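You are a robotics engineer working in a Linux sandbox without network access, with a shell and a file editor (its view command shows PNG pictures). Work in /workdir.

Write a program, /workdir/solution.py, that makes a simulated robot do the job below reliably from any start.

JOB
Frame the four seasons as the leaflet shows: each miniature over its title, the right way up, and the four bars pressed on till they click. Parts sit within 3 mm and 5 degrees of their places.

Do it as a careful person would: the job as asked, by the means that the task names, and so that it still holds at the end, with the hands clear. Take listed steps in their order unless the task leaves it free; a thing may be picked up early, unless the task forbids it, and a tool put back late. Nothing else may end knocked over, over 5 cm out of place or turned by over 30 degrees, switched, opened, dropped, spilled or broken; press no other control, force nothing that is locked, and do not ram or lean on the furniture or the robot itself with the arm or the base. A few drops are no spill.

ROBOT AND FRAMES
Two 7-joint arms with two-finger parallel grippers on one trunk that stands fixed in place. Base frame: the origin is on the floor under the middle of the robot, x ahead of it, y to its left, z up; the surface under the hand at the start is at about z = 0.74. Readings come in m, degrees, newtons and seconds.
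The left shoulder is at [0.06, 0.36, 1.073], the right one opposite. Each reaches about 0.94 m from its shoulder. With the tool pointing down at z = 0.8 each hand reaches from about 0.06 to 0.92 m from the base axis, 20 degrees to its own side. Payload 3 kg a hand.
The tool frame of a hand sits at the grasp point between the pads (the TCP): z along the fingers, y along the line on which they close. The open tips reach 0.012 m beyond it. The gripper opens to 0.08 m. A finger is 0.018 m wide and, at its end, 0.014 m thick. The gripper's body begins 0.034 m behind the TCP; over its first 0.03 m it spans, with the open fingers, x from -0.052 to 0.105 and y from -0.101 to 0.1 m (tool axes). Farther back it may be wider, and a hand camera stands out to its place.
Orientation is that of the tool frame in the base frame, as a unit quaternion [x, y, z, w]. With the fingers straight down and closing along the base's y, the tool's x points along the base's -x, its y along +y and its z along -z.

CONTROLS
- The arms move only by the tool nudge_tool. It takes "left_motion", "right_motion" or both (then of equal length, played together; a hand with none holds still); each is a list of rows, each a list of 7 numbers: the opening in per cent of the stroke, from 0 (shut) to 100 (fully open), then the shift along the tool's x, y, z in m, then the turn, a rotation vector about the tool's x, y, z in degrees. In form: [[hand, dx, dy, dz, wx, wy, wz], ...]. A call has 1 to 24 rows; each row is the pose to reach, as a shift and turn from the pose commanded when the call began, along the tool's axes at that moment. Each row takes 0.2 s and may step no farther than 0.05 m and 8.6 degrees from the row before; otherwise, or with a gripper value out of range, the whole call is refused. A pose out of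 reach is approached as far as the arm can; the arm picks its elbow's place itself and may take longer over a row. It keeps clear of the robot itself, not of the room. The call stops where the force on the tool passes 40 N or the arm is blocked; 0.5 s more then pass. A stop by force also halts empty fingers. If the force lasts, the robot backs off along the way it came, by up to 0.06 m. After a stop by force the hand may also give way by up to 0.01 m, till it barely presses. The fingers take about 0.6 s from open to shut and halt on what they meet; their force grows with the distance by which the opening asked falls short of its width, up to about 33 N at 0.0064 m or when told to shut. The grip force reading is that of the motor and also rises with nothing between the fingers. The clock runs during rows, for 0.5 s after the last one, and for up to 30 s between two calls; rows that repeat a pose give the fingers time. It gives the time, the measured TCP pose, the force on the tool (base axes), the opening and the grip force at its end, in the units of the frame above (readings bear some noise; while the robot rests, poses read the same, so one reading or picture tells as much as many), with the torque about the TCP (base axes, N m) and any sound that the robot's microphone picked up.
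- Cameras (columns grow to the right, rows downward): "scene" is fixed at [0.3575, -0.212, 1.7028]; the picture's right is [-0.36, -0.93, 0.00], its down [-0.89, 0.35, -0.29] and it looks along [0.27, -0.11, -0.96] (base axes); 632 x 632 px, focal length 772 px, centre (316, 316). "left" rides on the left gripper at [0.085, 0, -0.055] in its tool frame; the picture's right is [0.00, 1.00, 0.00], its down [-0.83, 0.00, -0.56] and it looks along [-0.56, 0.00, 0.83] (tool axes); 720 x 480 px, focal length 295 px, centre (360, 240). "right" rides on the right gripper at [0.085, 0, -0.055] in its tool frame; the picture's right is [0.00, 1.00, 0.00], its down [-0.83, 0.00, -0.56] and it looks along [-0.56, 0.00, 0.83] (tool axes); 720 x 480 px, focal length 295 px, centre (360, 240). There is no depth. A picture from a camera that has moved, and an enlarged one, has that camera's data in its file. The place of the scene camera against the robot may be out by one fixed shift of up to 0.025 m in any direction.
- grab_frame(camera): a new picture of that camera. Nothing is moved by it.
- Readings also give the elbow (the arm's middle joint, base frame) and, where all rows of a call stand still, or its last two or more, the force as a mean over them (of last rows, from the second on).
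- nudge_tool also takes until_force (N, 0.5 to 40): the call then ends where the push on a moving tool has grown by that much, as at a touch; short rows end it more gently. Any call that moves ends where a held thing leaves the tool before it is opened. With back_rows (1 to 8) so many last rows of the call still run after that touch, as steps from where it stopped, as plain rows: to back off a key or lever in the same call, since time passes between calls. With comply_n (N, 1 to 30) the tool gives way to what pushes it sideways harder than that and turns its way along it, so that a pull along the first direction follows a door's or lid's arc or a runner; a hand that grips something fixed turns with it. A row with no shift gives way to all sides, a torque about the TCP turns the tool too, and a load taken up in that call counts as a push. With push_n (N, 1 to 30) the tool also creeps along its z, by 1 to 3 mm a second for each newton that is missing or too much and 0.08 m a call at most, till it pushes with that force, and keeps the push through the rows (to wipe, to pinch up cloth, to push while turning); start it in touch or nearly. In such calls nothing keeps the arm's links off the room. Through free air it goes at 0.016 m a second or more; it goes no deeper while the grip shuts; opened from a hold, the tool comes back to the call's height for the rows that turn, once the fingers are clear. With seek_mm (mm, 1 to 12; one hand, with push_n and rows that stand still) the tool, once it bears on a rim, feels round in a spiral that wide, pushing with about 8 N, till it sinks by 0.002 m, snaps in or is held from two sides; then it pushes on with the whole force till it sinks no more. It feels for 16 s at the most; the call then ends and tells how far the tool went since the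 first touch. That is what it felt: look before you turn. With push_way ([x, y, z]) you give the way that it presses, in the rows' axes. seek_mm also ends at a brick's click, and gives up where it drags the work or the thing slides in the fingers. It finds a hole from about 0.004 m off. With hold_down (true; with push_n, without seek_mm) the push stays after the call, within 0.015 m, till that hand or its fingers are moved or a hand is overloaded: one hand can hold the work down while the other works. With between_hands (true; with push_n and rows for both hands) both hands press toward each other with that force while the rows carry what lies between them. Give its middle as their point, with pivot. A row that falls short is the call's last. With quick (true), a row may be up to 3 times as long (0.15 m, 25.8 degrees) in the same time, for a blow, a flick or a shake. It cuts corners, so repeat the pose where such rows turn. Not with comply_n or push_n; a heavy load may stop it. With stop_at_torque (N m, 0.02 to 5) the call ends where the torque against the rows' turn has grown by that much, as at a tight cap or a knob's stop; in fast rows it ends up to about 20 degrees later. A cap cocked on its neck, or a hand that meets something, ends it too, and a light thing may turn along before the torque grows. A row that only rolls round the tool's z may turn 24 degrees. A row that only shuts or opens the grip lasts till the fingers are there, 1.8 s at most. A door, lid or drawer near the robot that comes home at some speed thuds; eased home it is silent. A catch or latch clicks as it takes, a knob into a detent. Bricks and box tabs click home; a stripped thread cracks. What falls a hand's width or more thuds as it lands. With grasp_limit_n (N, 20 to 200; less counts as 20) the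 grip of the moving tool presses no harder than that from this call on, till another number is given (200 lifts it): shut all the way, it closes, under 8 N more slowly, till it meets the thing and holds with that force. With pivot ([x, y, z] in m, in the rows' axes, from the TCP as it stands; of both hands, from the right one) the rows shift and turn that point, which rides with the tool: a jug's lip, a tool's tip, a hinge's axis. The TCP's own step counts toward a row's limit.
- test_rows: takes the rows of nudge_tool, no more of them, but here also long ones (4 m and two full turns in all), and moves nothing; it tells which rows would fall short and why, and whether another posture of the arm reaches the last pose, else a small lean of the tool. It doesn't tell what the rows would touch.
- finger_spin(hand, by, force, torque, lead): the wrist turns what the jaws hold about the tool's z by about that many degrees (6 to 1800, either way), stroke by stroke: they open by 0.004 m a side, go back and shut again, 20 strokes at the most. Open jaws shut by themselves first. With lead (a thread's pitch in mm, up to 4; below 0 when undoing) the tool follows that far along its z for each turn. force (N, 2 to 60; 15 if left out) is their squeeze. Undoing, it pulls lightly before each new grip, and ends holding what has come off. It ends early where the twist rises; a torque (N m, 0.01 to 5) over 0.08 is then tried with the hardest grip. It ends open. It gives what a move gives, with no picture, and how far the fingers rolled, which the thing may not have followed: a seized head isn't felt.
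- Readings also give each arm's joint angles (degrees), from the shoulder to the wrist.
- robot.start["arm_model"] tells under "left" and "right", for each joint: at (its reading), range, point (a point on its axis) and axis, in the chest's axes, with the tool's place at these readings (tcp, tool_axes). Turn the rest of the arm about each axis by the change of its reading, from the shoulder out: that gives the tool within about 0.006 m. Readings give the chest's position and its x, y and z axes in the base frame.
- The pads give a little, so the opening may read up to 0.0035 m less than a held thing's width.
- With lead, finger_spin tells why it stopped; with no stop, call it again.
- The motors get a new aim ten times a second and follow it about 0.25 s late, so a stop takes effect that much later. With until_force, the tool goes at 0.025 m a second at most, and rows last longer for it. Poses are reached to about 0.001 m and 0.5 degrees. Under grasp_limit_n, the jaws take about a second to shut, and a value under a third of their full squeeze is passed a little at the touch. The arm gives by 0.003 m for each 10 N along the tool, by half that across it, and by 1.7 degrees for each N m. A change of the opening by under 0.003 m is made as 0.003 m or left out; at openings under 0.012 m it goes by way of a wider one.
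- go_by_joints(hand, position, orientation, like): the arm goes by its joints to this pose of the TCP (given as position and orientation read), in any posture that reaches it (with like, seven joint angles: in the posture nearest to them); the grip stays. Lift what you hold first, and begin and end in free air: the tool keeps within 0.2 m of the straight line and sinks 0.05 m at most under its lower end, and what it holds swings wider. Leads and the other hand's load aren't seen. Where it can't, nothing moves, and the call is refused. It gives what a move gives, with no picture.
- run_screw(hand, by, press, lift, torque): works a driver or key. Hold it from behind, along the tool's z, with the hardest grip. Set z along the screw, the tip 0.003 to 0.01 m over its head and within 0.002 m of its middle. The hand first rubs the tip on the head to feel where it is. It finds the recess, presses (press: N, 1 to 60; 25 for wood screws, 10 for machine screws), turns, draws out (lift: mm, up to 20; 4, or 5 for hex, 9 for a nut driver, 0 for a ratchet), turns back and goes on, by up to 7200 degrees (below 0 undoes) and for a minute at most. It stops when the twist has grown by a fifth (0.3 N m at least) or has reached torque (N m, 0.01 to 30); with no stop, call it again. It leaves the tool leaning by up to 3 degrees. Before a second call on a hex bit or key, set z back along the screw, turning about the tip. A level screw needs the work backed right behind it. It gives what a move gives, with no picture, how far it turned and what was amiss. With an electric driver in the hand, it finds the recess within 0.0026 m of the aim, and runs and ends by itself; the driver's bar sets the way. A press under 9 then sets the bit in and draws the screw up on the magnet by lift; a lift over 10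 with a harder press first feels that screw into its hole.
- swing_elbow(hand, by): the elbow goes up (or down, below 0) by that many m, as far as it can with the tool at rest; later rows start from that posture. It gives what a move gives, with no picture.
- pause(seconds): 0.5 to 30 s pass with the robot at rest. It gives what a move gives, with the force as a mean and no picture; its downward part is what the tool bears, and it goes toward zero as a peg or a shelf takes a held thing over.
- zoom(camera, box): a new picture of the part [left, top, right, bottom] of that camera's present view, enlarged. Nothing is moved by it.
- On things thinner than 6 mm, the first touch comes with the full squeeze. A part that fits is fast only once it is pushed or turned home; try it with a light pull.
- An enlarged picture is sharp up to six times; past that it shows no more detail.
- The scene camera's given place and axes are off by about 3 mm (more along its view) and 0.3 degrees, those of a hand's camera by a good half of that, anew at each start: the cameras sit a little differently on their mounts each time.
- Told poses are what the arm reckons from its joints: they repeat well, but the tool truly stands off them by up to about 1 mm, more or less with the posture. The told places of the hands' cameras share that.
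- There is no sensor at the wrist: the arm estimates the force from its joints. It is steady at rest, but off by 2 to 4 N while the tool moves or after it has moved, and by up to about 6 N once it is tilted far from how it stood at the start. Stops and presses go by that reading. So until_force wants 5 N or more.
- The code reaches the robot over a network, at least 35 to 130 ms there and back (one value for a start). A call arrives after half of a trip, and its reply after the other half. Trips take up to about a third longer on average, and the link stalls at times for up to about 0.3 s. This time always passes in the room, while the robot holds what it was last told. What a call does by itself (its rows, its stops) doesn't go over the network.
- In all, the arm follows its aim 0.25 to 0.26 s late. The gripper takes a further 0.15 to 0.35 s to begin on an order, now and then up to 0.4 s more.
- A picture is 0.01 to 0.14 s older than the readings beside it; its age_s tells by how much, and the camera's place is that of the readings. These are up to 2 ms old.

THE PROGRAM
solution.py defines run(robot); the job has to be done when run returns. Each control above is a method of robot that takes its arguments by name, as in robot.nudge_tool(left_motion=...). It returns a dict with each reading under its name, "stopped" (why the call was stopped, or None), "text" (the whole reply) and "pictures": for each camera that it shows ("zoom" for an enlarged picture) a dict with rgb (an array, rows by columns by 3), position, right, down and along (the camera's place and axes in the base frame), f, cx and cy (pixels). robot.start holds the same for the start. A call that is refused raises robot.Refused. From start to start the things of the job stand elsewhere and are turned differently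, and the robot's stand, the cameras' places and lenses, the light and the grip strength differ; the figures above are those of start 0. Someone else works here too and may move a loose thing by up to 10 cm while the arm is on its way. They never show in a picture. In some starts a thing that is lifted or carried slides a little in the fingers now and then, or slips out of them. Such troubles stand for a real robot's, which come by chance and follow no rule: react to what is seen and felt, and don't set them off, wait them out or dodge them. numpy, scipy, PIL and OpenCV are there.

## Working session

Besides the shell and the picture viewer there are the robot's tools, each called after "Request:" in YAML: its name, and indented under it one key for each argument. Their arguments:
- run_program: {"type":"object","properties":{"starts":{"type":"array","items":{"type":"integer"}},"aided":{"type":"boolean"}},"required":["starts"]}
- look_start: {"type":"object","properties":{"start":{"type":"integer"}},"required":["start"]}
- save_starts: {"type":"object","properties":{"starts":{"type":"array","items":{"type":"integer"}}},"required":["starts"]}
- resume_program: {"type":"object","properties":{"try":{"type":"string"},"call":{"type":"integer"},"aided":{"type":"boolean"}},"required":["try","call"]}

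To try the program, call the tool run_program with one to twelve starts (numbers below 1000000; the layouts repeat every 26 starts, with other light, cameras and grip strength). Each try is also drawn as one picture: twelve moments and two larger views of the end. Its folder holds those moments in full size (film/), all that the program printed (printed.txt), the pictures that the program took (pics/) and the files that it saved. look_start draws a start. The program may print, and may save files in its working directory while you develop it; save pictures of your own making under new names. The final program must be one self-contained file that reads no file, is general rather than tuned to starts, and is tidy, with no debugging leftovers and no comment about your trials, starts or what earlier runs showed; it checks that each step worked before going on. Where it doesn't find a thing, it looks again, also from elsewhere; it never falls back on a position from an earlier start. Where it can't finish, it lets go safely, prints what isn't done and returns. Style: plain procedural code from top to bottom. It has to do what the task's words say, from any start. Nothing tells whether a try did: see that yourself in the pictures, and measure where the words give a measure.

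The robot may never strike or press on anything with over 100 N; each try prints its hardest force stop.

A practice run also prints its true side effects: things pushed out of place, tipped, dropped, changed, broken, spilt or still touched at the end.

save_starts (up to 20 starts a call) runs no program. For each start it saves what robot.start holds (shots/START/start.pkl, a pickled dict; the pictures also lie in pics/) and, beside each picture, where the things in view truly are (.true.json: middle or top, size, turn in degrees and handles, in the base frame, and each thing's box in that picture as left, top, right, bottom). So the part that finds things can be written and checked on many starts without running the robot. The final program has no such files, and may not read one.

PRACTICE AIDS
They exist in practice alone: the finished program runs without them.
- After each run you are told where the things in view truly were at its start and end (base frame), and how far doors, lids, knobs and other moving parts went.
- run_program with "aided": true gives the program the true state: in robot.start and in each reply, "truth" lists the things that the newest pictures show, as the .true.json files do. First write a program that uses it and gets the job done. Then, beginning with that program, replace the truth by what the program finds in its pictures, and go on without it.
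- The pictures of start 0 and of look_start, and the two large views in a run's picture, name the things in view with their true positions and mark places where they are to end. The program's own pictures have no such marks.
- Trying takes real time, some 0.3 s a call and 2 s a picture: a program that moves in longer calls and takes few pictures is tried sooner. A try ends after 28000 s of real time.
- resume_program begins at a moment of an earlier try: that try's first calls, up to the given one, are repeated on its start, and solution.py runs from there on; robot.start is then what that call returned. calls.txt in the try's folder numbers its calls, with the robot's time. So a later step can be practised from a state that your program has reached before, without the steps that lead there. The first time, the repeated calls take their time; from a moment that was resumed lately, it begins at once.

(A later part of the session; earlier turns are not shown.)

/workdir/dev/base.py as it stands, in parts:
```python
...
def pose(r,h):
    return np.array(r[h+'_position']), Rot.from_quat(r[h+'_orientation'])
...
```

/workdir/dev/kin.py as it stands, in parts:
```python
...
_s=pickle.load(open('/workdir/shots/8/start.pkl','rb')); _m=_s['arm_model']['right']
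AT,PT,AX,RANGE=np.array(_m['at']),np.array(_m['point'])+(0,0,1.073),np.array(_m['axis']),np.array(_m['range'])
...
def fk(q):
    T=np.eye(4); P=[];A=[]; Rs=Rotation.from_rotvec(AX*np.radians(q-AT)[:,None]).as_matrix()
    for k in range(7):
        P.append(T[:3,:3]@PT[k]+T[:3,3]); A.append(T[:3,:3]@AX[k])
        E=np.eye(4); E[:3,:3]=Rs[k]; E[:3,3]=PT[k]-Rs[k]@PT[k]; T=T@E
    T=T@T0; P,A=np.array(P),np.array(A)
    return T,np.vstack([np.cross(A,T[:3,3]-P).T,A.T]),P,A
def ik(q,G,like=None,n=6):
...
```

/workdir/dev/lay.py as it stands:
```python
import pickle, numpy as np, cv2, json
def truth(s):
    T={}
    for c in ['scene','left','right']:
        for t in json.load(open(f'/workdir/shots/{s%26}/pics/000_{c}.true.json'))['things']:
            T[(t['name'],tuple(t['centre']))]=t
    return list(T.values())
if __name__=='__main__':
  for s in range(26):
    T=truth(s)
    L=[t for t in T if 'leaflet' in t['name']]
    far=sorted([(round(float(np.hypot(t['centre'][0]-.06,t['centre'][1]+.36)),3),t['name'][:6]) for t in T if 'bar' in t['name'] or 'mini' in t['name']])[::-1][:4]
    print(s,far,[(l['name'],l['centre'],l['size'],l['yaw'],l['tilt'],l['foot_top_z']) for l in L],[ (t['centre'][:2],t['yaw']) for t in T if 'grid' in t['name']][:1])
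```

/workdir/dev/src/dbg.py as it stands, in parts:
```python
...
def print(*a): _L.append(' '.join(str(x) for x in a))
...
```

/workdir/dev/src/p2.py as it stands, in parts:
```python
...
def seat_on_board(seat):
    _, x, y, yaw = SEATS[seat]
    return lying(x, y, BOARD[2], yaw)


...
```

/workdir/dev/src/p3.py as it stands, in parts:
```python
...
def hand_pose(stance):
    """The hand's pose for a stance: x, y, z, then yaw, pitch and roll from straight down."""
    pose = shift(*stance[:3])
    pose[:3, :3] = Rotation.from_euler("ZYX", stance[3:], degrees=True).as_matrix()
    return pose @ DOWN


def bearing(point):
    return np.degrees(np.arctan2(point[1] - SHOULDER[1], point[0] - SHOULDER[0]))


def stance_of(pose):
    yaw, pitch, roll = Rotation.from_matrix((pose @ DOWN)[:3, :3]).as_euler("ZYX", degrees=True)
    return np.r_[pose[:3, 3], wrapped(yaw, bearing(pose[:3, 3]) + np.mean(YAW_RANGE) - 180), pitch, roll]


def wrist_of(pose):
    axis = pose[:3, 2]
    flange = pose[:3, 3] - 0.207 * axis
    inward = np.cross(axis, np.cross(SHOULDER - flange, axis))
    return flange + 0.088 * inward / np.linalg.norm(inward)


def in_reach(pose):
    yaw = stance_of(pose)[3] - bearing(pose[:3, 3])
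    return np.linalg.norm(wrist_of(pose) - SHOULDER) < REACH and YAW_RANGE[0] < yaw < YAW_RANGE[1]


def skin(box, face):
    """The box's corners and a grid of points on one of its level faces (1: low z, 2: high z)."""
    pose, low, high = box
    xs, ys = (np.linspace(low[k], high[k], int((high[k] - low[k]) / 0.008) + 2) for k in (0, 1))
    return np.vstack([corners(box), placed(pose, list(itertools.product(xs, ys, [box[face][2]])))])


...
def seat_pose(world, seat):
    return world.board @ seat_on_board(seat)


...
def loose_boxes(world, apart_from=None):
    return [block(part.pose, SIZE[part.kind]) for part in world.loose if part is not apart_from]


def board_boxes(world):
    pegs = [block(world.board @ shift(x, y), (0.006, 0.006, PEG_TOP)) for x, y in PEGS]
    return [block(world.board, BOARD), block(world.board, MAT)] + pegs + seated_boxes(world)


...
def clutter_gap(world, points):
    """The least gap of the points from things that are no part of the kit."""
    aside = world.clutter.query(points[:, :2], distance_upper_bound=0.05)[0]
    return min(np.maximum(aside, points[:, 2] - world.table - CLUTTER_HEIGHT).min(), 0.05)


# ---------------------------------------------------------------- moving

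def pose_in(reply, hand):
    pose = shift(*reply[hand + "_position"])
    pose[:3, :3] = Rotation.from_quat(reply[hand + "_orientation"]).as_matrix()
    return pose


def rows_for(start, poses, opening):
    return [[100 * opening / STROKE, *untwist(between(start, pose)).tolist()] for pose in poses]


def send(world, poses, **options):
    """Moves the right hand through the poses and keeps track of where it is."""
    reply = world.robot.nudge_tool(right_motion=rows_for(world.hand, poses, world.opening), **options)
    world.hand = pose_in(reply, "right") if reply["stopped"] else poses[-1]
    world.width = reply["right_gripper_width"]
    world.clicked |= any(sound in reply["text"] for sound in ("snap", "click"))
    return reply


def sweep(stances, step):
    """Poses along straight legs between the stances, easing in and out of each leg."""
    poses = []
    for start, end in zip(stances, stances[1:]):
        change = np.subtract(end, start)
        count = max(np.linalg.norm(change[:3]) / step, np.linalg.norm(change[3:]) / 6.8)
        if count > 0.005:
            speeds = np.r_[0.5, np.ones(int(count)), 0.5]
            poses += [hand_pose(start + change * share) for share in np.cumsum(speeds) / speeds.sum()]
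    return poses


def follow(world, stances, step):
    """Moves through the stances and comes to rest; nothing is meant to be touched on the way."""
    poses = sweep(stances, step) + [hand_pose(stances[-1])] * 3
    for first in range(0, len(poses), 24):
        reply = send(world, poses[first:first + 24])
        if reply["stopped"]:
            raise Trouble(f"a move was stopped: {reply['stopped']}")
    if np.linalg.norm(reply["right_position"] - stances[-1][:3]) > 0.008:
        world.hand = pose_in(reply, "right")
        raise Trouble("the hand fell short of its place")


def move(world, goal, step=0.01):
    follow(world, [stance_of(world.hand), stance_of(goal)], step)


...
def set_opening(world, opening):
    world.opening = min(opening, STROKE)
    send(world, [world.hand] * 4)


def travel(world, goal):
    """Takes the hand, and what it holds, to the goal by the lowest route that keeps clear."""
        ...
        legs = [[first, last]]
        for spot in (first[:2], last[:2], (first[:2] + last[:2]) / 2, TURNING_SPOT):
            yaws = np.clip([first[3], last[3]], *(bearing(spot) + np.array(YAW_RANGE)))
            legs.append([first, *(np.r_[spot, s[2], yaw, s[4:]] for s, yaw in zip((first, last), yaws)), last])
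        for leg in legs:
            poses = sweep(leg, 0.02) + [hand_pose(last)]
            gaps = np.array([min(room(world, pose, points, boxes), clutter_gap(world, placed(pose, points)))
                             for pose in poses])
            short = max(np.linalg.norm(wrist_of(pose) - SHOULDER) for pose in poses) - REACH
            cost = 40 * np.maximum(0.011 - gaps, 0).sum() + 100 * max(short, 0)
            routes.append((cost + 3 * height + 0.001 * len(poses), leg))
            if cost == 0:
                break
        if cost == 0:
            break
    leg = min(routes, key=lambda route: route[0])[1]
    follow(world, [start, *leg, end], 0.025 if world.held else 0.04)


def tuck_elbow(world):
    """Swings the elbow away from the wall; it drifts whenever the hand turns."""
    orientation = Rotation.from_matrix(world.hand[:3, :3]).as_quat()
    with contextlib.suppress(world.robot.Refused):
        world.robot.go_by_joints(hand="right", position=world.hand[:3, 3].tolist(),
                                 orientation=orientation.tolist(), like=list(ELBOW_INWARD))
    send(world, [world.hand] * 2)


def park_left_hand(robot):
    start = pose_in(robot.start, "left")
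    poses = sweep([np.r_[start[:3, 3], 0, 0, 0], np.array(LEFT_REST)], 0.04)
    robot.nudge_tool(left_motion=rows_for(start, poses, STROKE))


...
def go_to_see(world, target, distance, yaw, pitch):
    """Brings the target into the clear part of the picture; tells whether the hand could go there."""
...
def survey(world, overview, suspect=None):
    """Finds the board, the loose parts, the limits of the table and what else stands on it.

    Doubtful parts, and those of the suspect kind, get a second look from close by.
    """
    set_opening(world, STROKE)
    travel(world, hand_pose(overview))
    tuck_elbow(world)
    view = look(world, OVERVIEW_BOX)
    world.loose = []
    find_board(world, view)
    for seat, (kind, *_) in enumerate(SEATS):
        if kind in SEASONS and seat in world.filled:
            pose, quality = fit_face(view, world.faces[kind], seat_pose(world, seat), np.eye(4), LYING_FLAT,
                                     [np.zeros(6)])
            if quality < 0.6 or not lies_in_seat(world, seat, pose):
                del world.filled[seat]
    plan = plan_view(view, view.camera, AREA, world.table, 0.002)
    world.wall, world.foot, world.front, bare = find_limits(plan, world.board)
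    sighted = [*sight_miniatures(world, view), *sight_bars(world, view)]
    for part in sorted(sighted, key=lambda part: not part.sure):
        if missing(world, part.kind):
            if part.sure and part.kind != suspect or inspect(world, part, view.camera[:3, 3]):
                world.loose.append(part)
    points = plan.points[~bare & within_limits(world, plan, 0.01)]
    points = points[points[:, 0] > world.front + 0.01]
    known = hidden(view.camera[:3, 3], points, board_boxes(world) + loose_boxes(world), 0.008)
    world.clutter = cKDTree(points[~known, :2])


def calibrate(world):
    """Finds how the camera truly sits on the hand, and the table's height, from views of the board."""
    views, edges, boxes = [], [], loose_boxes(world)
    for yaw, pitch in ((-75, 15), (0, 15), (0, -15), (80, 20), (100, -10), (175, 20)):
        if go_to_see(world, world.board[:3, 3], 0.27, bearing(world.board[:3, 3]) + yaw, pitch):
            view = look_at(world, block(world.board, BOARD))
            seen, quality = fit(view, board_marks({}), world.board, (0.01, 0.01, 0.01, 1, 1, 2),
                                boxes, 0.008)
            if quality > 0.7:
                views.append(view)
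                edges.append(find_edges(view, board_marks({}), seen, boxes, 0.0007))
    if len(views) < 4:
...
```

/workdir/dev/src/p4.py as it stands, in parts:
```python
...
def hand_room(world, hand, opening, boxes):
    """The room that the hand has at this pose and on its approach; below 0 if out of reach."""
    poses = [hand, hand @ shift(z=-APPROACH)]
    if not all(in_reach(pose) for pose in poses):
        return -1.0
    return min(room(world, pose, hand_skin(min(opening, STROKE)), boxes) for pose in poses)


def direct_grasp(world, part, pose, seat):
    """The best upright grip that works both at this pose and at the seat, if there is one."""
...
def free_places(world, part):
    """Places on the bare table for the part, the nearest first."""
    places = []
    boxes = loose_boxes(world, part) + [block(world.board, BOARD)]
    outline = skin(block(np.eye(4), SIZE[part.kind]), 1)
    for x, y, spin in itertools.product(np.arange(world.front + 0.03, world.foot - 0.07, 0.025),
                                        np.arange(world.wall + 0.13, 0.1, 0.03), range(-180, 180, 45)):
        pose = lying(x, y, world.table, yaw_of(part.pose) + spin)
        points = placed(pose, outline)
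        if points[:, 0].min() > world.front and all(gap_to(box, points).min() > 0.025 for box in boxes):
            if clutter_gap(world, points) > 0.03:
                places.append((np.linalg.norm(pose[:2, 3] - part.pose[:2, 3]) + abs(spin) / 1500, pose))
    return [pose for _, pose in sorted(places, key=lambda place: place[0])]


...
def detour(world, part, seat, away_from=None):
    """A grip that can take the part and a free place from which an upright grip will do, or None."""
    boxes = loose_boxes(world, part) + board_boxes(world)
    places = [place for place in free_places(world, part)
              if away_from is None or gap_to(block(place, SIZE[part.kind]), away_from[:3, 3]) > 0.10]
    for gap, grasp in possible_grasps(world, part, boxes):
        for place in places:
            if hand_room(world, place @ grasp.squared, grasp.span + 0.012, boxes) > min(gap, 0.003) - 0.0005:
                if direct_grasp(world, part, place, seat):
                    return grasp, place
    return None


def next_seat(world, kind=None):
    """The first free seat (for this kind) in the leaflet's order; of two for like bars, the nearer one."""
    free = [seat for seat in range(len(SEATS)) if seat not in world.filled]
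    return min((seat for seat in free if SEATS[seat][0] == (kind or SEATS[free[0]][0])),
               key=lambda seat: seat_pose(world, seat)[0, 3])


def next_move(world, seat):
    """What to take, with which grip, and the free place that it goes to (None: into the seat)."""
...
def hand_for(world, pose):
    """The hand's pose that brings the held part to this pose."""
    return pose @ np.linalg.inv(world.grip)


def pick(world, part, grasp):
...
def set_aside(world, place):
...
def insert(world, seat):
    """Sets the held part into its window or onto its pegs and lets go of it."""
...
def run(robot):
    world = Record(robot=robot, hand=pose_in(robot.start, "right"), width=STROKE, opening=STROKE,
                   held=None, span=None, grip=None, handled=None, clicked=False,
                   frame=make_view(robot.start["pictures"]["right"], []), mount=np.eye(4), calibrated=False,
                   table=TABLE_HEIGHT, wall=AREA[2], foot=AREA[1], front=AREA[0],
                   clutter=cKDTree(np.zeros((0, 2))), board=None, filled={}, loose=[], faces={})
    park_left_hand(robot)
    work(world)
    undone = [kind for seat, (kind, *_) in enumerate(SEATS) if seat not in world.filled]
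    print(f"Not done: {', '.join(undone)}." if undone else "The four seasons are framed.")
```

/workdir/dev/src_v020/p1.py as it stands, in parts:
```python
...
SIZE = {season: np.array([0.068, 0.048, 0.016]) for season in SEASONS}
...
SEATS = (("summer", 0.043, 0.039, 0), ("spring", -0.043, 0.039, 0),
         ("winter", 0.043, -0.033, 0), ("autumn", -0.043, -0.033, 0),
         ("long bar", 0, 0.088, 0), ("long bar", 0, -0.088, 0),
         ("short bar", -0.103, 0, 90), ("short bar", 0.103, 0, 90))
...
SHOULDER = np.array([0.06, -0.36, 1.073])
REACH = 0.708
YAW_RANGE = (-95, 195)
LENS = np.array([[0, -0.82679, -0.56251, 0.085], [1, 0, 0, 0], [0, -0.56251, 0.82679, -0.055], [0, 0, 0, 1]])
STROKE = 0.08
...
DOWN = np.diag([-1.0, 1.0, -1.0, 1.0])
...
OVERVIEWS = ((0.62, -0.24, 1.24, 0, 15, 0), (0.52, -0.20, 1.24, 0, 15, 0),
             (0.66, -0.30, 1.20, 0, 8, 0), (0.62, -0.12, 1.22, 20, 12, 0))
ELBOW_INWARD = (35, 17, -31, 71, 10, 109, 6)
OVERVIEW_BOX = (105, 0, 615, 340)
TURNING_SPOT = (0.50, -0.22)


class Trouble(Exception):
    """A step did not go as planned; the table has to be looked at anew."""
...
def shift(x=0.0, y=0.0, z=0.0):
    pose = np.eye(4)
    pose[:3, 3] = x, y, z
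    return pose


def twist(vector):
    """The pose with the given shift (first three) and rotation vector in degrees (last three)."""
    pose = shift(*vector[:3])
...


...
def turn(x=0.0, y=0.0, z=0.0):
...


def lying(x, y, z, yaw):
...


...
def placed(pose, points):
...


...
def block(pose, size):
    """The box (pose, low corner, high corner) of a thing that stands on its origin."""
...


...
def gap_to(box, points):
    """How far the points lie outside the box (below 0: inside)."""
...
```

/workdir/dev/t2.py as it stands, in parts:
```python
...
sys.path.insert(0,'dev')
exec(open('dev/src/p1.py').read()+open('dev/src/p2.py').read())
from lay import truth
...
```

```bash
cd /workdir && cat > dev/sim.py <<'E'
"""Offline kinematic dry run of the whole job with perception replaced by the truth."""
import sys,time,os
sys.path.insert(0,'/workdir/dev')
exec(''.join(open(f'/workdir/dev/src/p{k}.py').read() for k in (1,2,3,4)))
import kin
from lay import truth
np.set_printoptions(precision=1,suppress=True,linewidth=200)
def make(s,rng=None):
    T=truth(s); w=Record(table=.74,filled={},loose=[],held=None,width=.08,opening=.08,grip=None,span=None,handled=None,clicked=False,faces={},calibrated=False,mount=np.eye(4)); cl=[]
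    for t in T:
        n=t['name']; P=lying(*t['centre'][:2],.74,t['yaw'])
        if 'backboard' in n: w.board=P
        elif 'mini' in n: w.loose.append(Record(kind=n.split()[0],pose=P,propped=False))
        elif 'long' in n: w.loose.append(Record(kind='long bar',pose=P,propped=False))
        elif 'short' in n: w.loose.append(Record(kind='short bar',pose=P@turn(z=90),propped=False))
    g=np.array([t['centre'][:2] for t in T if 'grid' in t['name']]).min(0)
    if s%26 in (11,18,19,20): g[0]-=.088
    cl=[(g[0]+k*.088+r*np.cos(a),g[1]+r*np.sin(a)) for k in range(3) for r in (0,.01,.022) for a in np.arange(0,6.3,.2)]
    w.foot=g[0]+.273; w.wall=g[1]-.645; w.front=g[0]-.27; w.clutter=cKDTree(np.array(cl))
    if rng is not None:
        for _ in range(2):
          p=w.loose[rng.integers(8)]
          for _ in range(200):
            a=rng.uniform(0,6.3); r=rng.uniform(.03,.1); P=shift(r*np.cos(a),r*np.sin(a))@p.pose@turn(z=rng.uniform(-25,25))
            pts=placed(P,skin(block(np.eye(4),SIZE[p.kind]),1))
            if pts[:,1].min()>w.wall+.01 and pts[:,0].max()<w.foot-.01 and all(gap_to(b,pts).min()>.015 for b in loose_boxes(w,p)+board_boxes(w)) and clutter_gap(w,pts)>.015: p.pose=P; break
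    return w
class Robot:
    class Refused(Exception): pass
    def __init__(s,w):
        s.w=w; s.q=kin.AT.copy(); s.log=[]; s.tag=''; s.n=0; s.tucks=0; s.start={'arm_model':kin._s['arm_model'],'chest position':[0,0,1.073],'chest axes':np.eye(3).tolist()}
    def note(s,G=None):
        T,J,P,A=kin.fk(s.q); sv=np.linalg.svd(J*np.array([1,1,1,.3,.3,.3])[:,None])[1][-1]
        clr=P[3][1]-s.w.wall-max(.111*A[3][1]+.055*np.sqrt(1-A[3][1]**2),.06)
        s.log.append((clr,s.q[3],sv,abs(s.q[2]),0 if G is None else np.linalg.norm((G-T)[:3,3]),s.tag,s.q.copy(),T))
        return {'right_position':T[:3,3],'right_orientation':Rotation.from_matrix(T[:3,:3]).as_quat(),'stopped':None,'text':'','right_elbow':P[3],'right_joint angles':s.q.copy(),
                'right_gripper_width':max(s.w.opening,s.w.span if s.w.held or s.closing else 0)}
    closing=False
    def nudge_tool(s,right_motion,**k):
        s.n+=1
        for row in right_motion:
            G=s.w.hand@twist(row[1:]); s.q=kin.ik(s.q,G); r=s.note(G)
        return r
    def go_by_joints(s,hand,position,orientation,like):
        G=shift(*position); G[:3,:3]=Rotation.from_quat(orientation).as_matrix(); q0=s.q; s.tucks+=1
        s.q=kin.ik(np.array(like,float),G,like=np.array(like,float)); s.dev=max(getattr(s,'dev',0),np.linalg.norm((kin.fk((q0+s.q)/2)[0]-G)[:3,3]) if G[2,3]<1.1 else 0); return s.note()
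def measure_loose(w,p): w.robot.closing=True; w.span=w.robot.span
def measure_grip(w,exact=True): w.robot.closing=False
def measure_board(w): pass
def touch(w,goal,force=7): move(w,goal); return False
def lower(w,seat,h): move(w,hand_for(w,seat_pose(w,seat))); return 0
def line_up(w,seat,h): move(w,hand_for(w,seat_pose(w,seat)@shift(z=h)))
def finish(w,seat,part):
    w.loose=[o for o in w.loose if o is not part]; w.filled[seat]=seat_on_board(seat)
def simulate(s,rng=None):
    w=make(s,rng); R=w.robot=Robot(w); w.hand=kin.fk(R.q)[0]; w.joints=R.q.copy(); o=''; t0=time.time()
    if 'arm_model' in globals(): w.arm=arm_model(R.start)
    def over(): set_opening(w,STROKE); travel(w,hand_pose(OVERVIEWS[0])); tuck_elbow(w)
    try:
        R.tag='ov'; over(); R.tag='cal'
        n=sum(go_to_see(w,w.board[:3,3],0.27,bearing(w.board[:3,3])+yaw,pitch) for yaw,pitch in CALIBRATION_VIEWS); o+=f'cal{n}'
    except Trouble as e: o+=f' [cal {e}]'
    for it in range(22):
        if len(w.filled)==8: break
        seat=next_seat(w)
        try:
            over(); part,g,pl=next_move(w,seat); R.span=g.span; R.tag=f'{seat}p'
            if pl is not None:
                gap=hand_room(w,part.pose@g.pose,g.opening,loose_boxes(w,part)+board_boxes(w)); e=Rotation.from_matrix((g.pose@DOWN)[:3,:3]).as_euler('ZYX',degrees=True)
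                o+=f' [{seat}{part.kind[:3]} {np.round(e).astype(int)} g{gap*1e3:.1f} {np.linalg.norm(pl[:2,3]-part.pose[:2,3]):.2f}]'
            pick(w,part,g); R.tag=f'{seat}'+('i' if pl is None else 'a')
            if pl is None: insert(w,seat); finish(w,seat,part)
            else: set_aside(w,pl)
        except Trouble as e:
            o+=f' [{seat} FAIL {str(e)[:22]}]'; w.held=None; finish(w,seat,[p for p in w.loose if p.kind==SEATS[seat][0]][0])
    L=R.log; a=min(L,key=lambda l:l[0]); b=max(L,key=lambda l:l[1]); c=min(L,key=lambda l:l[2]); d=max(L,key=lambda l:l[3]); e=max(L,key=lambda l:l[4])
    print(f'{s}: clr {a[0]*1e3:.0f}@{a[5]} q4 {b[1]:.0f}@{b[5]} sv {c[2]:.3f}@{c[5]} q3 {d[3]:.0f}@{d[5]} err {e[4]*1e3:.0f}@{e[5]} tk{R.tucks}/{getattr(R,"dev",0)*1e3:.0f}',' '.join(o.split()),f'{time.time()-t0:.0f}s',flush=True); return R
if 'CALIBRATION_VIEWS' not in globals(): CALIBRATION_VIEWS=((-75, 15), (0, 15), (0, -15), (80, 20), (100, -10), (175, 20))
if __name__=='__main__':
    for s in map(int,sys.argv[1:]): simulate(s,np.random.default_rng(s) if s>=26 else None)
E
export OMP_NUM_THREADS=1 OPENBLAS_NUM_THREADS=1; (python dev/sim.py $(seq 0 12) > /tmp/a.txt 2>&1 & python dev/sim.py $(seq 13 25) > /tmp/b.txt 2>&1; wait); cat /tmp/a.txt /tmp/b.txt | cut -c1-250
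```

```text
0: clr 66@0p q4 164@0a sv 0.034@0a q3 129@0a err 0@cal tk12/0 cal6 [0sum [-90 -8 0] g5.8 0.37] [5lon [180 0 0] g2.6 0.01] [4lon [180 0 -15] g6.3 0.05] 4s
1: clr 29@3a q4 157@3a sv 0.038@3a q3 66@3a err 0@cal tk11/0 cal6 [3aut [180 -8 0] g5.8 0.06] [4lon [ 0 0 -12] g8.6 0.12] 3s
2: clr 51@0a q4 153@0a sv 0.049@cal q3 117@0a err 0@cal tk11/0 cal6 [0sum [-90 -16 0] g4.7 0.33] [5lon [180 0 -21] g4.2 0.08] 3s
3: clr 2@0a q4 152@ov sv 0.040@2a q3 114@0a err 0@cal tk12/0 cal6 [0sum [-162 -16 0] g4.7 0.30] [2win [90 40 0] g2.3 0.07] [5lon [180 0 -9] g5.3 0.04] 8s
4: clr 39@cal q4 159@cal sv 0.043@3i q3 88@3i err 0@cal tk13/0 cal6 [0sum [-90 0 -5] g2.4 0.18] [2win [-102 -16 0] g4.7 0.08] [3aut [90 0 0] g7.0 0.03] [5lon [180 0 -15] g7.2 0.05] 7s
5: clr 51@2p q4 152@ov sv 0.063@cal q3 53@0a err 0@cal tk13/0 cal6 [0sum [180 -8 0] g5.1 0.19] [1spr [-90 0 0] g6.6 0.03] [2win [180 8 0] g5.4 0.03] [4lon [180 0 -15] g4.5 0.17] 4s
6: clr 22@1p q4 170@1a sv 0.005@1a q3 113@1a err 1@1a tk11/0 cal6 [1spr [-96 -16 0] g4.7 0.33] [4lon [180 0 -18] g5.6 0.05] 4s
7: clr 51@0a q4 154@0a sv 0.040@0a q3 119@0a err 0@cal tk12/0 cal6 [0sum [90 -8 0] g5.3 0.36] [1spr [180 -8 0] g5.8 0.01] [2win [-90 16 0] g4.7 0.04] 4s
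8: clr 86@3p q4 161@3p sv 0.023@3p q3 87@3i err 0@3p tk12/0 cal6 [0sum [18 8 0] g4.8 0.29] [1spr [0 0 0] g5.1 0.01] [4lon [ 0 0 12] g6.2 0.04] 4s
9: clr 23@0a q4 155@0a sv 0.018@0a q3 88@0a err 0@0a tk12/0 cal6 [0sum [78 24 0] g3.7 0.38] [1spr [0 0 0] g5.9 0.02] [4lon [180 0 -21] g4.2 0.15] 5s
10: clr 45@3p q4 156@3p sv 0.058@3i q3 36@7i err 0@cal tk10/0 cal6 [4lon [180 0 -9] g7.5 0.04] 2s
11: clr 60@3p q4 152@ov sv 0.030@1p q3 57@1a err 0@cal tk11/0 cal6 [0 FAIL there is no way to tak] [1win [0 0 0] g7.0 0.04] [1spr [-102 40 0] g1.2 0.05] [5 FAIL there is no way to tak] [4 FAIL there is no way to tak] 17s
12: clr 24@3p q4 155@3p sv 0.045@cal q3 84@3i err 0@cal tk10/0 cal6 [4lon [180 0 -15] g4.5 0.05] 2s
13: clr -47@1a q4 152@ov sv 0.044@1a q3 48@1a err 0@cal tk12/0 cal6 [1spr [-78 -16 0] g4.7 0.07] [5lon [180 0 -15] g7.2 0.09] [4lon [180 0 -15] g7.2 0.05] 6s
14: clr 38@4i q4 152@ov sv 0.044@4p q3 80@0a err 19@0a tk12/0 cal6 [0sum [78 40 0] g2.3 0.31] [0 FAIL the hand fell short of] [2win [-90 -16 0] g4.7 0.07] [3aut [-168 -16 0] g4.7 0.06] [4lon [ 0 0 12] g8.6 0.06] 6s
15: clr 28@3p q4 158@3p sv 0.037@1a q3 62@0a err 0@cal tk12/0 cal6 [0sum [ 90 -16 0] g4.7 0.23] [1spr [ 96 -16 0] g4.7 0.11] [4lon [180 0 -18] g5.6 0.06] 7s
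16: clr 74@3p q4 159@3p sv 0.047@3p q3 43@3p err 0@cal tk12/0 cal6 [1spr [ 6 -8 0] g5.8 0.05] [2win [ 0 -8 0] g4.9 0.14] [5lon [180 0 -15] g4.5 0.06] 4s
17: clr 51@cal q4 156@cal sv 0.042@cal q3 51@2i err 0@cal tk11/0 cal6 [1spr [ 0 -16 0] g4.7 0.08] [4lon [180 0 -6] g8.2 0.03] 3s
18: clr 0@1p q4 169@1a sv 0.028@1p q3 55@3i err 0@cal tk11/0 cal6 [0spr [-90 0 0] g7.0 0.21] [0 FAIL there is no way to tak] [1spr [0 0 0] g7.0 0.15] [5 FAIL there is no way to tak] [4 FAIL there is no way to tak] 11s
19: clr -23@0a q4 172@1p sv 0.015@0a q3 85@3i err 0@3p tk10/0 cal6 [0spr [180 0 0] g7.0 0.35] [0 FAIL there is no way to tak] [5 FAIL there is no way to tak] [4 FAIL there is no way to tak] 12s
20: clr -28@0a q4 163@0a sv 0.020@0a q3 63@0a err 0@cal tk11/0 cal6 [0spr [78 -8 0] g4.9 0.28] [0 FAIL there is no way to tak] [5lon [180 0 -15] g2.2 0.16] [4 FAIL there is no way to tak] 10s
21: clr 65@1p q4 152@ov sv 0.050@cal q3 41@1p err 0@cal tk11/0 cal6 [1spr [ 0 -16 0] g4.7 0.07] [4lon [180 0 -15] g7.2 0.05] 3s
22: clr 55@3p q4 152@ov sv 0.048@4p q3 42@5i err 0@cal tk12/0 cal6 [0sum [ 78 -16 0] g4.7 0.11] [5lon [180 0 -9] g2.1 0.03] [4lon [180 0 -24] g2.7 0.10] 5s
23: clr 65@5i q4 152@ov sv 0.045@4p q3 44@3a err 0@cal tk14/0 cal6 [1spr [96 -8 0] g4.6 0.10] [2win [0 8 0] g5.8 0.04] [3aut [-90 0 0] g6.1 0.03] [4lon [0 0 9] g10.1 0.27] [5lon [180 0 -24] g2.7 0.08] 5s
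24: clr -2@0a q4 154@3p sv 0.030@0a q3 111@0a err 0@cal tk11/0 cal6 [0sum [ 0 -16 0] g4.7 0.23] [4lon [180 0 -15] g5.0 0.05] 3s
25: clr -2@3p q4 169@3p sv 0.027@3i q3 67@2i err 0@cal tk11/0 cal6 [1spr [ 90 -16 0] g4.7 0.12] [4lon [180 0 -15] g4.5 0.12] 4s
```

```bash
cd /workdir && cp -r dev/src dev/src_v021 && python - <<'E'
import re
p=open('dev/src/p1.py').read()
p=p.replace("REACH = 0.708\n","REACH = (0.27, 0.708)\nEASY_REACH = 0.37\nELBOW_SIZE = (0.111, 0.055)\n")
p=p.replace("ELBOW_INWARD = (35, 17, -31, 71, 10, 109, 6)\n","")
p=p.replace('TURNING_SPOT = (0.50, -0.22)\n','TURNING_SPOT = (0.54, -0.22)\nCALIBRATION_VIEWS = ((-75, 15), (0, 15), (0, -15), (80, 20), (100, -10), (175, 20))\n')
open('dev/src/p1.py','w').write(p)
p=open('dev/src/p3.py').read()
p=p.replace('''def in_reach(pose):
    yaw = stance_of(pose)[3] - bearing(pose[:3, 3])
    return np.linalg.norm(wrist_of(pose) - SHOULDER) < REACH and YAW_RANGE[0] < yaw < YAW_RANGE[1]
''','''def stretch(pose):
    return np.linalg.norm(wrist_of(pose) - SHOULDER)


def in_reach(pose):
    yaw = stance_of(pose)[3] - bearing(pose[:3, 3])
    return REACH[0] < stretch(pose) < REACH[1] and YAW_RANGE[0] < yaw < YAW_RANGE[1]
''')
p=p.replace('''# ---------------------------------------------------------------- moving
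''','''# ---------------------------------------------------------------- room for the elbow

def arm_model(start):
    """The right arm in the base frame: joint readings and ranges, their axes, and the hand's pose."""
    model, chest = start["arm_model"]["right"], shift(*start["chest position"])
    chest[:3, :3] = np.transpose(start["chest axes"])
    hand = shift(*model["tcp"])
    hand[:3, :3] = Rotation.from_matrix(np.transpose(model["tool_axes"])).as_matrix()
    axes = np.array(model["axis"]) @ chest[:3, :3].T
    return Record(at=np.array(model["at"]), range=np.transpose(model["range"]), hand=chest @ hand,
                  points=placed(chest, model["point"]), axes=axes / np.linalg.norm(axes, axis=1, keepdims=True))


def arm_at(arm, joints):
    """The hand's pose at these joint angles, a point on each joint's axis, and the axes."""
    turns = Rotation.from_rotvec(arm.axes * (joints - arm.at)[:, None], degrees=True).as_matrix()
    link, points, axes = np.eye(4), [], []
    for point, axis, rotation in zip(arm.points, arm.axes, turns):
        points.append(placed(link, point))
        axes.append(link[:3, :3] @ axis)
        step = shift(*point - rotation @ point)
        step[:3, :3] = rotation
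        link = link @ step
    return link @ arm.hand, np.array(points), np.array(axes)


def joints_for(arm, joints, pose, swing=0.0):
    """The joint angles that reach the pose by the least change, with the third one swung by so much."""
    for wish in (swing, 0, 0, 0):
        hand, points, axes = arm_at(arm, joints)
        slopes = np.vstack([np.cross(axes, hand[:3, 3] - points).T, axes.T])
        inverse = slopes.T @ np.linalg.inv(slopes @ slopes.T + 1e-5 * np.eye(6))
        error = np.r_[(pose - hand)[:3, 3], Rotation.from_matrix(pose[:3, :3] @ hand[:3, :3].T).as_rotvec()]
        idle = (np.eye(7) - inverse @ slopes)[2]
        change = np.degrees(inverse @ error) + idle * wish / max(idle[2], 0.1)
        joints = np.clip(joints + change * min(1, 15 / (abs(change).max() + 1e-9)), *arm.range)
    return joints


def swing_wanted(joints):
    """How far the third joint is from where it holds the elbow a little inward of the arm's plane."""
    return -np.clip(1.5 * joints[1], 0, 35) - joints[2]


def elbow_room(world, joints):
    _, points, axes = arm_at(world.arm, joints)
    return points[3, 1] - world.wall - np.dot(ELBOW_SIZE, (abs(axes[3, 1]), np.hypot(*axes[3, ::2])))


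def steady_rows(world, poses):
    """How many of the poses the arm can pass before its elbow strays or nears the wall."""
    joints = world.joints
    for count, pose in enumerate(poses):
        joints = joints_for(world.arm, joints, pose)
        if abs(swing_wanted(joints)) > 32 or elbow_room(world, joints) < 0.04:
            return count
    return len(poses)


# ---------------------------------------------------------------- moving
''')
a=p.index('def send(world'); b=p.index('def sweep(')
p=p[:a]+'''def send(world, poses, **options):
    """Moves the right hand through the poses and keeps track of where it is."""
    reply = world.robot.nudge_tool(right_motion=rows_for(world.hand, poses, world.opening), **options)
    world.hand = pose_in(reply, "right") if reply["stopped"] else poses[-1]
    world.joints, world.width = np.array(reply["right_joint angles"]), reply["right_gripper_width"]
    world.clicked |= any(sound in reply["text"] for sound in ("snap", "click"))
    return reply


def tuck_elbow(world):
    """Swings the elbow back to its safe place, in short moves so that the hand stays where it is."""
    orientation = Rotation.from_matrix(world.hand[:3, :3]).as_quat().tolist()
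    for _ in range(8):
        joints = world.joints
        for _ in range(3):
            joints = joints_for(world.arm, joints, world.hand, np.clip(0.8 * swing_wanted(joints), -6, 6))
        if abs(joints[2] - world.joints[2]) < 3:
            return
        try:
            reply = world.robot.go_by_joints(hand="right", position=world.hand[:3, 3].tolist(),
                                             orientation=orientation, like=joints.tolist())
        except world.robot.Refused:
            return
        world.joints = np.array(reply["right_joint angles"])
        if reply["stopped"]:
            world.hand = pose_in(reply, "right")
            raise Trouble(f"the elbow was stopped: {reply['stopped']}")


'''+p[b:]
a=p.index('def follow(world'); b=p.index('def move(')
p=p[:a]+'''def follow(world, stances, step, free_height=np.inf):
    """Moves through the stances and comes to rest; nothing is meant to be touched on the way.

    The elbow drifts as the hand moves. Above the free height it is tucked back whenever need be.
    """
    poses = sweep(stances, step) + [hand_pose(stances[-1])] * 3
    while poses:
        rows = poses[:24]
        if world.hand[2, 3] > free_height and steady_rows(world, rows) < len(rows):
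            tuck_elbow(world)
        steady = steady_rows(world, rows)
        stops = [count + 1 for count, pose in enumerate(rows) if pose[2, 3] > free_height]
        if stops and steady < len(rows):
            rows = rows[:max([stops[0]] + [count for count in stops if count <= steady])]
        reply, poses = send(world, rows), poses[len(rows):]
        if reply["stopped"]:
            raise Trouble(f"a move was stopped: {reply['stopped']}")
    if np.linalg.norm(reply["right_position"] - stances[-1][:3]) > 0.008:
        world.hand = pose_in(reply, "right")
        raise Trouble("the hand fell short of its place")


'''+p[b:]
p=p.replace('''            short = max(np.linalg.norm(wrist_of(pose) - SHOULDER) for pose in poses) - REACH
            cost = 40 * np.maximum(0.011 - gaps, 0).sum() + 100 * max(short, 0)
            routes.append((cost + 3 * height + 0.001 * len(poses), leg))
''','''            short = max(stretch(pose) for pose in poses) - REACH[1]
            cost = 40 * np.maximum(0.011 - gaps, 0).sum() + 100 * max(short, 0)
            routes.append((cost + 3 * height + 0.001 * len(poses), leg, height))
''')
p=p.replace('''    leg = min(routes, key=lambda route: route[0])[1]
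    follow(world, [start, *leg, end], 0.025 if world.held else 0.04)
''','''    _, leg, height = min(routes, key=lambda route: route[0])
    follow(world, [start, *leg, end], 0.025 if world.held else 0.04, world.table + height + drop - 0.002)
''')
a=p.index('def tuck_elbow(world):\n    """Swings the elbow away'); b=p.index('def park_left_hand')
p=p[:a]+p[b:]
p=p.replace('''    travel(world, hand_pose(overview))
    tuck_elbow(world)
''','''    travel(world, hand_pose(overview))
''')
p=p.replace("in ((-75, 15), (0, 15), (0, -15), (80, 20), (100, -10), (175, 20)):","in CALIBRATION_VIEWS:")
open('dev/src/p3.py','w').write(p)
p=open('dev/src/p4.py').read()
p=p.replace('''            if hand_room(world, place @ grasp.squared, grasp.span + 0.012, boxes) > min(gap, 0.003) - 0.0005:
                if direct_grasp(world, part, place, seat):
''','''            hand = place @ grasp.squared
            if stretch(hand) > EASY_REACH and hand_room(world, hand, grasp.span + 0.012, boxes) > min(gap, 0.003) - 0.0005:
                if direct_grasp(world, part, place, seat):
''')
p=p.replace('''        if points[:, 0].min() > world.front and all(gap_to(box, points).min() > 0.025 for box in boxes):
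            if clutter_gap(world, points) > 0.03:''','''        if points[:, 0].min() > world.front and all(gap_to(box, points).min() > 0.025 for box in boxes):
            if clutter_gap(world, points) > 0.03 and stretch(pose @ DOWN) > EASY_REACH:''')
p=p.replace('''    world = Record(robot=robot, hand=pose_in(robot.start, "right"), width=STROKE, opening=STROKE,
''','''    world = Record(robot=robot, arm=arm_model(robot.start), joints=np.array(robot.start["right_joint angles"]),
                   hand=pose_in(robot.start, "right"), width=STROKE, opening=STROKE,
''')
open('dev/src/p4.py','w').write(p)
p=open('dev/sim.py').read()
p=p.replace("    if s%26 in (11,18,19,20): g[0]-=.088\n","").replace("; tuck_elbow(w)\n","\n")
open('dev/sim.py','w').write(p)
E
export OMP_NUM_THREADS=1 OPENBLAS_NUM_THREADS=1; (python dev/sim.py $(seq 0 12) > /tmp/a.txt 2>&1 & python dev/sim.py $(seq 13 25) > /tmp/b.txt 2>&1; wait); cat /tmp/a.txt /tmp/b.txt | cut -c1-200
```

```text
0: clr 75@3p q4 159@3p sv 0.044@cal q3 67@4a err 0@cal tk20/12 cal6 [0sum [-90 -8 0] g5.8 0.51] [5lon [180 0 0] g2.6 0.01] [4lon [180 0 -15] g6.3 0.05] 5s
1: clr 70@3p q4 154@3p sv 0.042@cal q3 67@4a err 0@cal tk16/7 cal6 [3aut [180 -8 0] g5.8 0.08] [4lon [ 0 0 -12] g8.6 0.12] 4s
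2: clr -61@0a q4 152@ov sv 0.037@0a q3 66@5a err 0@cal tk37/6 cal6 [0sum [-90 -16 0] g4.7 0.31] [5lon [180 0 -21] g4.2 0.08] 5s
3: clr 48@0p q4 152@ov sv 0.040@2a q3 57@1i err 0@cal tk25/6 cal6 [0sum [-162 -16 0] g4.7 0.30] [2win [90 40 0] g2.3 0.07] [5lon [180 0 -9] g5.3 0.04] 9s
4: clr 55@cal q4 159@cal sv 0.043@cal q3 66@5a err 0@cal tk16/7 cal6 [0sum [-90 0 -5] g2.4 0.18] [2win [-102 -16 0] g4.7 0.08] [3aut [90 0 0] g7.0 0.03] [5lon [180 0 -15] g7.2 0.05] 8s
5: clr 53@1p q4 152@ov sv 0.062@cal q3 61@0a err 0@cal tk16/6 cal6 [0sum [180 -8 0] g5.1 0.19] [1spr [-90 0 0] g6.6 0.03] [2win [180 8 0] g5.4 0.03] [4lon [180 0 -15] g4.5 0.17] 6s
6: clr -13@1a q4 152@ov sv 0.056@1a q3 66@0i err 0@cal tk20/6 cal6 [1spr [-96 -16 0] g4.7 0.32] [4lon [180 0 -18] g5.6 0.05] 5s
7: clr 78@0p q4 152@ov sv 0.043@cal q3 47@4i err 0@cal tk14/4 cal6 [0sum [90 -8 0] g5.3 0.46] [1spr [180 -8 0] g5.8 0.01] [2win [-90 16 0] g4.7 0.04] 5s
8: clr 108@0p q4 161@3p sv 0.043@cal q3 54@2i err 0@cal tk14/4 cal6 [0sum [18 8 0] g4.8 0.29] [1spr [0 0 0] g5.1 0.01] [4lon [ 0 0 12] g6.2 0.04] 6s
9: clr 55@1p q4 152@ov sv 0.051@4p q3 65@0a err 0@cal tk13/8 cal6 [0sum [78 24 0] g3.7 0.38] [1spr [0 0 0] g5.9 0.02] [4lon [180 0 -21] g4.2 0.15] 6s
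10: clr 48@3p q4 156@3p sv 0.059@0p q3 65@0i err 0@cal tk18/7 cal6 [4lon [180 0 -9] g7.5 0.04] 3s
11: clr 62@3p q4 152@ov sv 0.059@7p q3 67@0i err 0@cal tk12/7 cal6 [1spr [0 0 0] g7.0 0.03] [4lon [180 0 -15] g4.5 0.14] 4s
12: clr 41@3p q4 155@3p sv 0.045@cal q3 66@4a err 0@cal tk32/8 cal6 [4lon [180 0 -15] g4.5 0.05] 4s
13: clr 52@1a q4 152@ov sv 0.050@1a q3 67@4a err 0@cal tk29/8 cal6 [1spr [-78 -16 0] g4.7 0.07] [5lon [180 0 -15] g7.2 0.09] [4lon [180 0 -15] g7.2 0.05] 8s
14: clr 51@0p q4 152@ov sv 0.043@4p q3 91@0a err 9@0a tk36/11 cal6 [0sum [78 40 0] g2.3 0.31] [0 FAIL the hand fell short of] [2win [-90 -16 0] g4.7 0.07] [3aut [-168 -16 0] g4.7 0.06] [4lon [ 0 0 12]
15: clr 44@0p q4 158@3p sv 0.042@cal q3 66@4a err 0@cal tk17/7 cal6 [0sum [ 90 -16 0] g4.7 0.23] [1spr [ 96 -16 0] g4.7 0.49] [4lon [180 0 -18] g5.6 0.06] 8s
16: clr 84@0p q4 159@3p sv 0.049@cal q3 53@4i err 0@cal tk22/6 cal6 [1spr [ 6 -8 0] g5.8 0.05] [2win [ 0 -8 0] g4.9 0.14] [5lon [180 0 -15] g4.5 0.06] 6s
17: clr 62@3p q4 156@cal sv 0.041@cal q3 53@4i err 0@cal tk23/6 cal6 [1spr [ 0 -16 0] g4.7 0.08] [4lon [180 0 -6] g8.2 0.03] 4s
18: clr 52@3p q4 155@3p sv 0.054@cal q3 65@0i err 0@cal tk13/6 cal6 [1spr [0 0 0] g7.0 0.01] [4lon [180 0 -15] g4.5 0.05] 4s
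19: clr 41@3p q4 154@cal sv 0.041@cal q3 66@4a err 0@cal tk37/7 cal6 [0sum [-90 0 0] g7.0 0.32] [4lon [180 0 -18] g5.6 0.06] 5s
20: clr 50@1p q4 152@ov sv 0.046@cal q3 52@3i err 0@cal tk9/6 cal6 [1spr [6 0 0] g7.0 0.04] [4lon [180 0 -6] g6.9 0.03] 4s
21: clr 65@1p q4 152@ov sv 0.049@cal q3 66@4a err 0@cal tk14/6 cal6 [1spr [ 0 -16 0] g4.7 0.07] [4lon [180 0 -15] g7.2 0.05] 4s
22: clr 57@3p q4 152@ov sv 0.048@4p q3 67@3i err 0@cal tk27/9 cal6 [0sum [ 78 -16 0] g4.7 0.11] [5lon [180 0 -9] g2.1 0.03] [4lon [180 0 -24] g2.7 0.10] 6s
23: clr 50@3p q4 152@ov sv 0.044@4p q3 58@4i err 0@cal tk13/4 cal6 [1spr [96 -8 0] g4.6 0.10] [2win [0 8 0] g5.8 0.04] [3aut [-90 0 0] g6.1 0.03] [4lon [0 0 9] g10.1 0.27] [5lon [180 0 -24] g2.7 0.08]
24: clr 55@3p q4 154@3p sv 0.060@cal q3 66@0a err 0@cal tk15/6 cal6 [0sum [ 0 -16 0] g4.7 0.23] [4lon [180 0 -15] g5.0 0.05] 4s
25: clr 27@3p q4 163@3p sv 0.048@cal q3 66@4a err 0@cal tk28/7 cal6 [1spr [ 90 -16 0] g4.7 0.12] [3aut [96 -8 0] g5.3 0.12] [4lon [180 0 -15] g4.5 0.12] 6s
```

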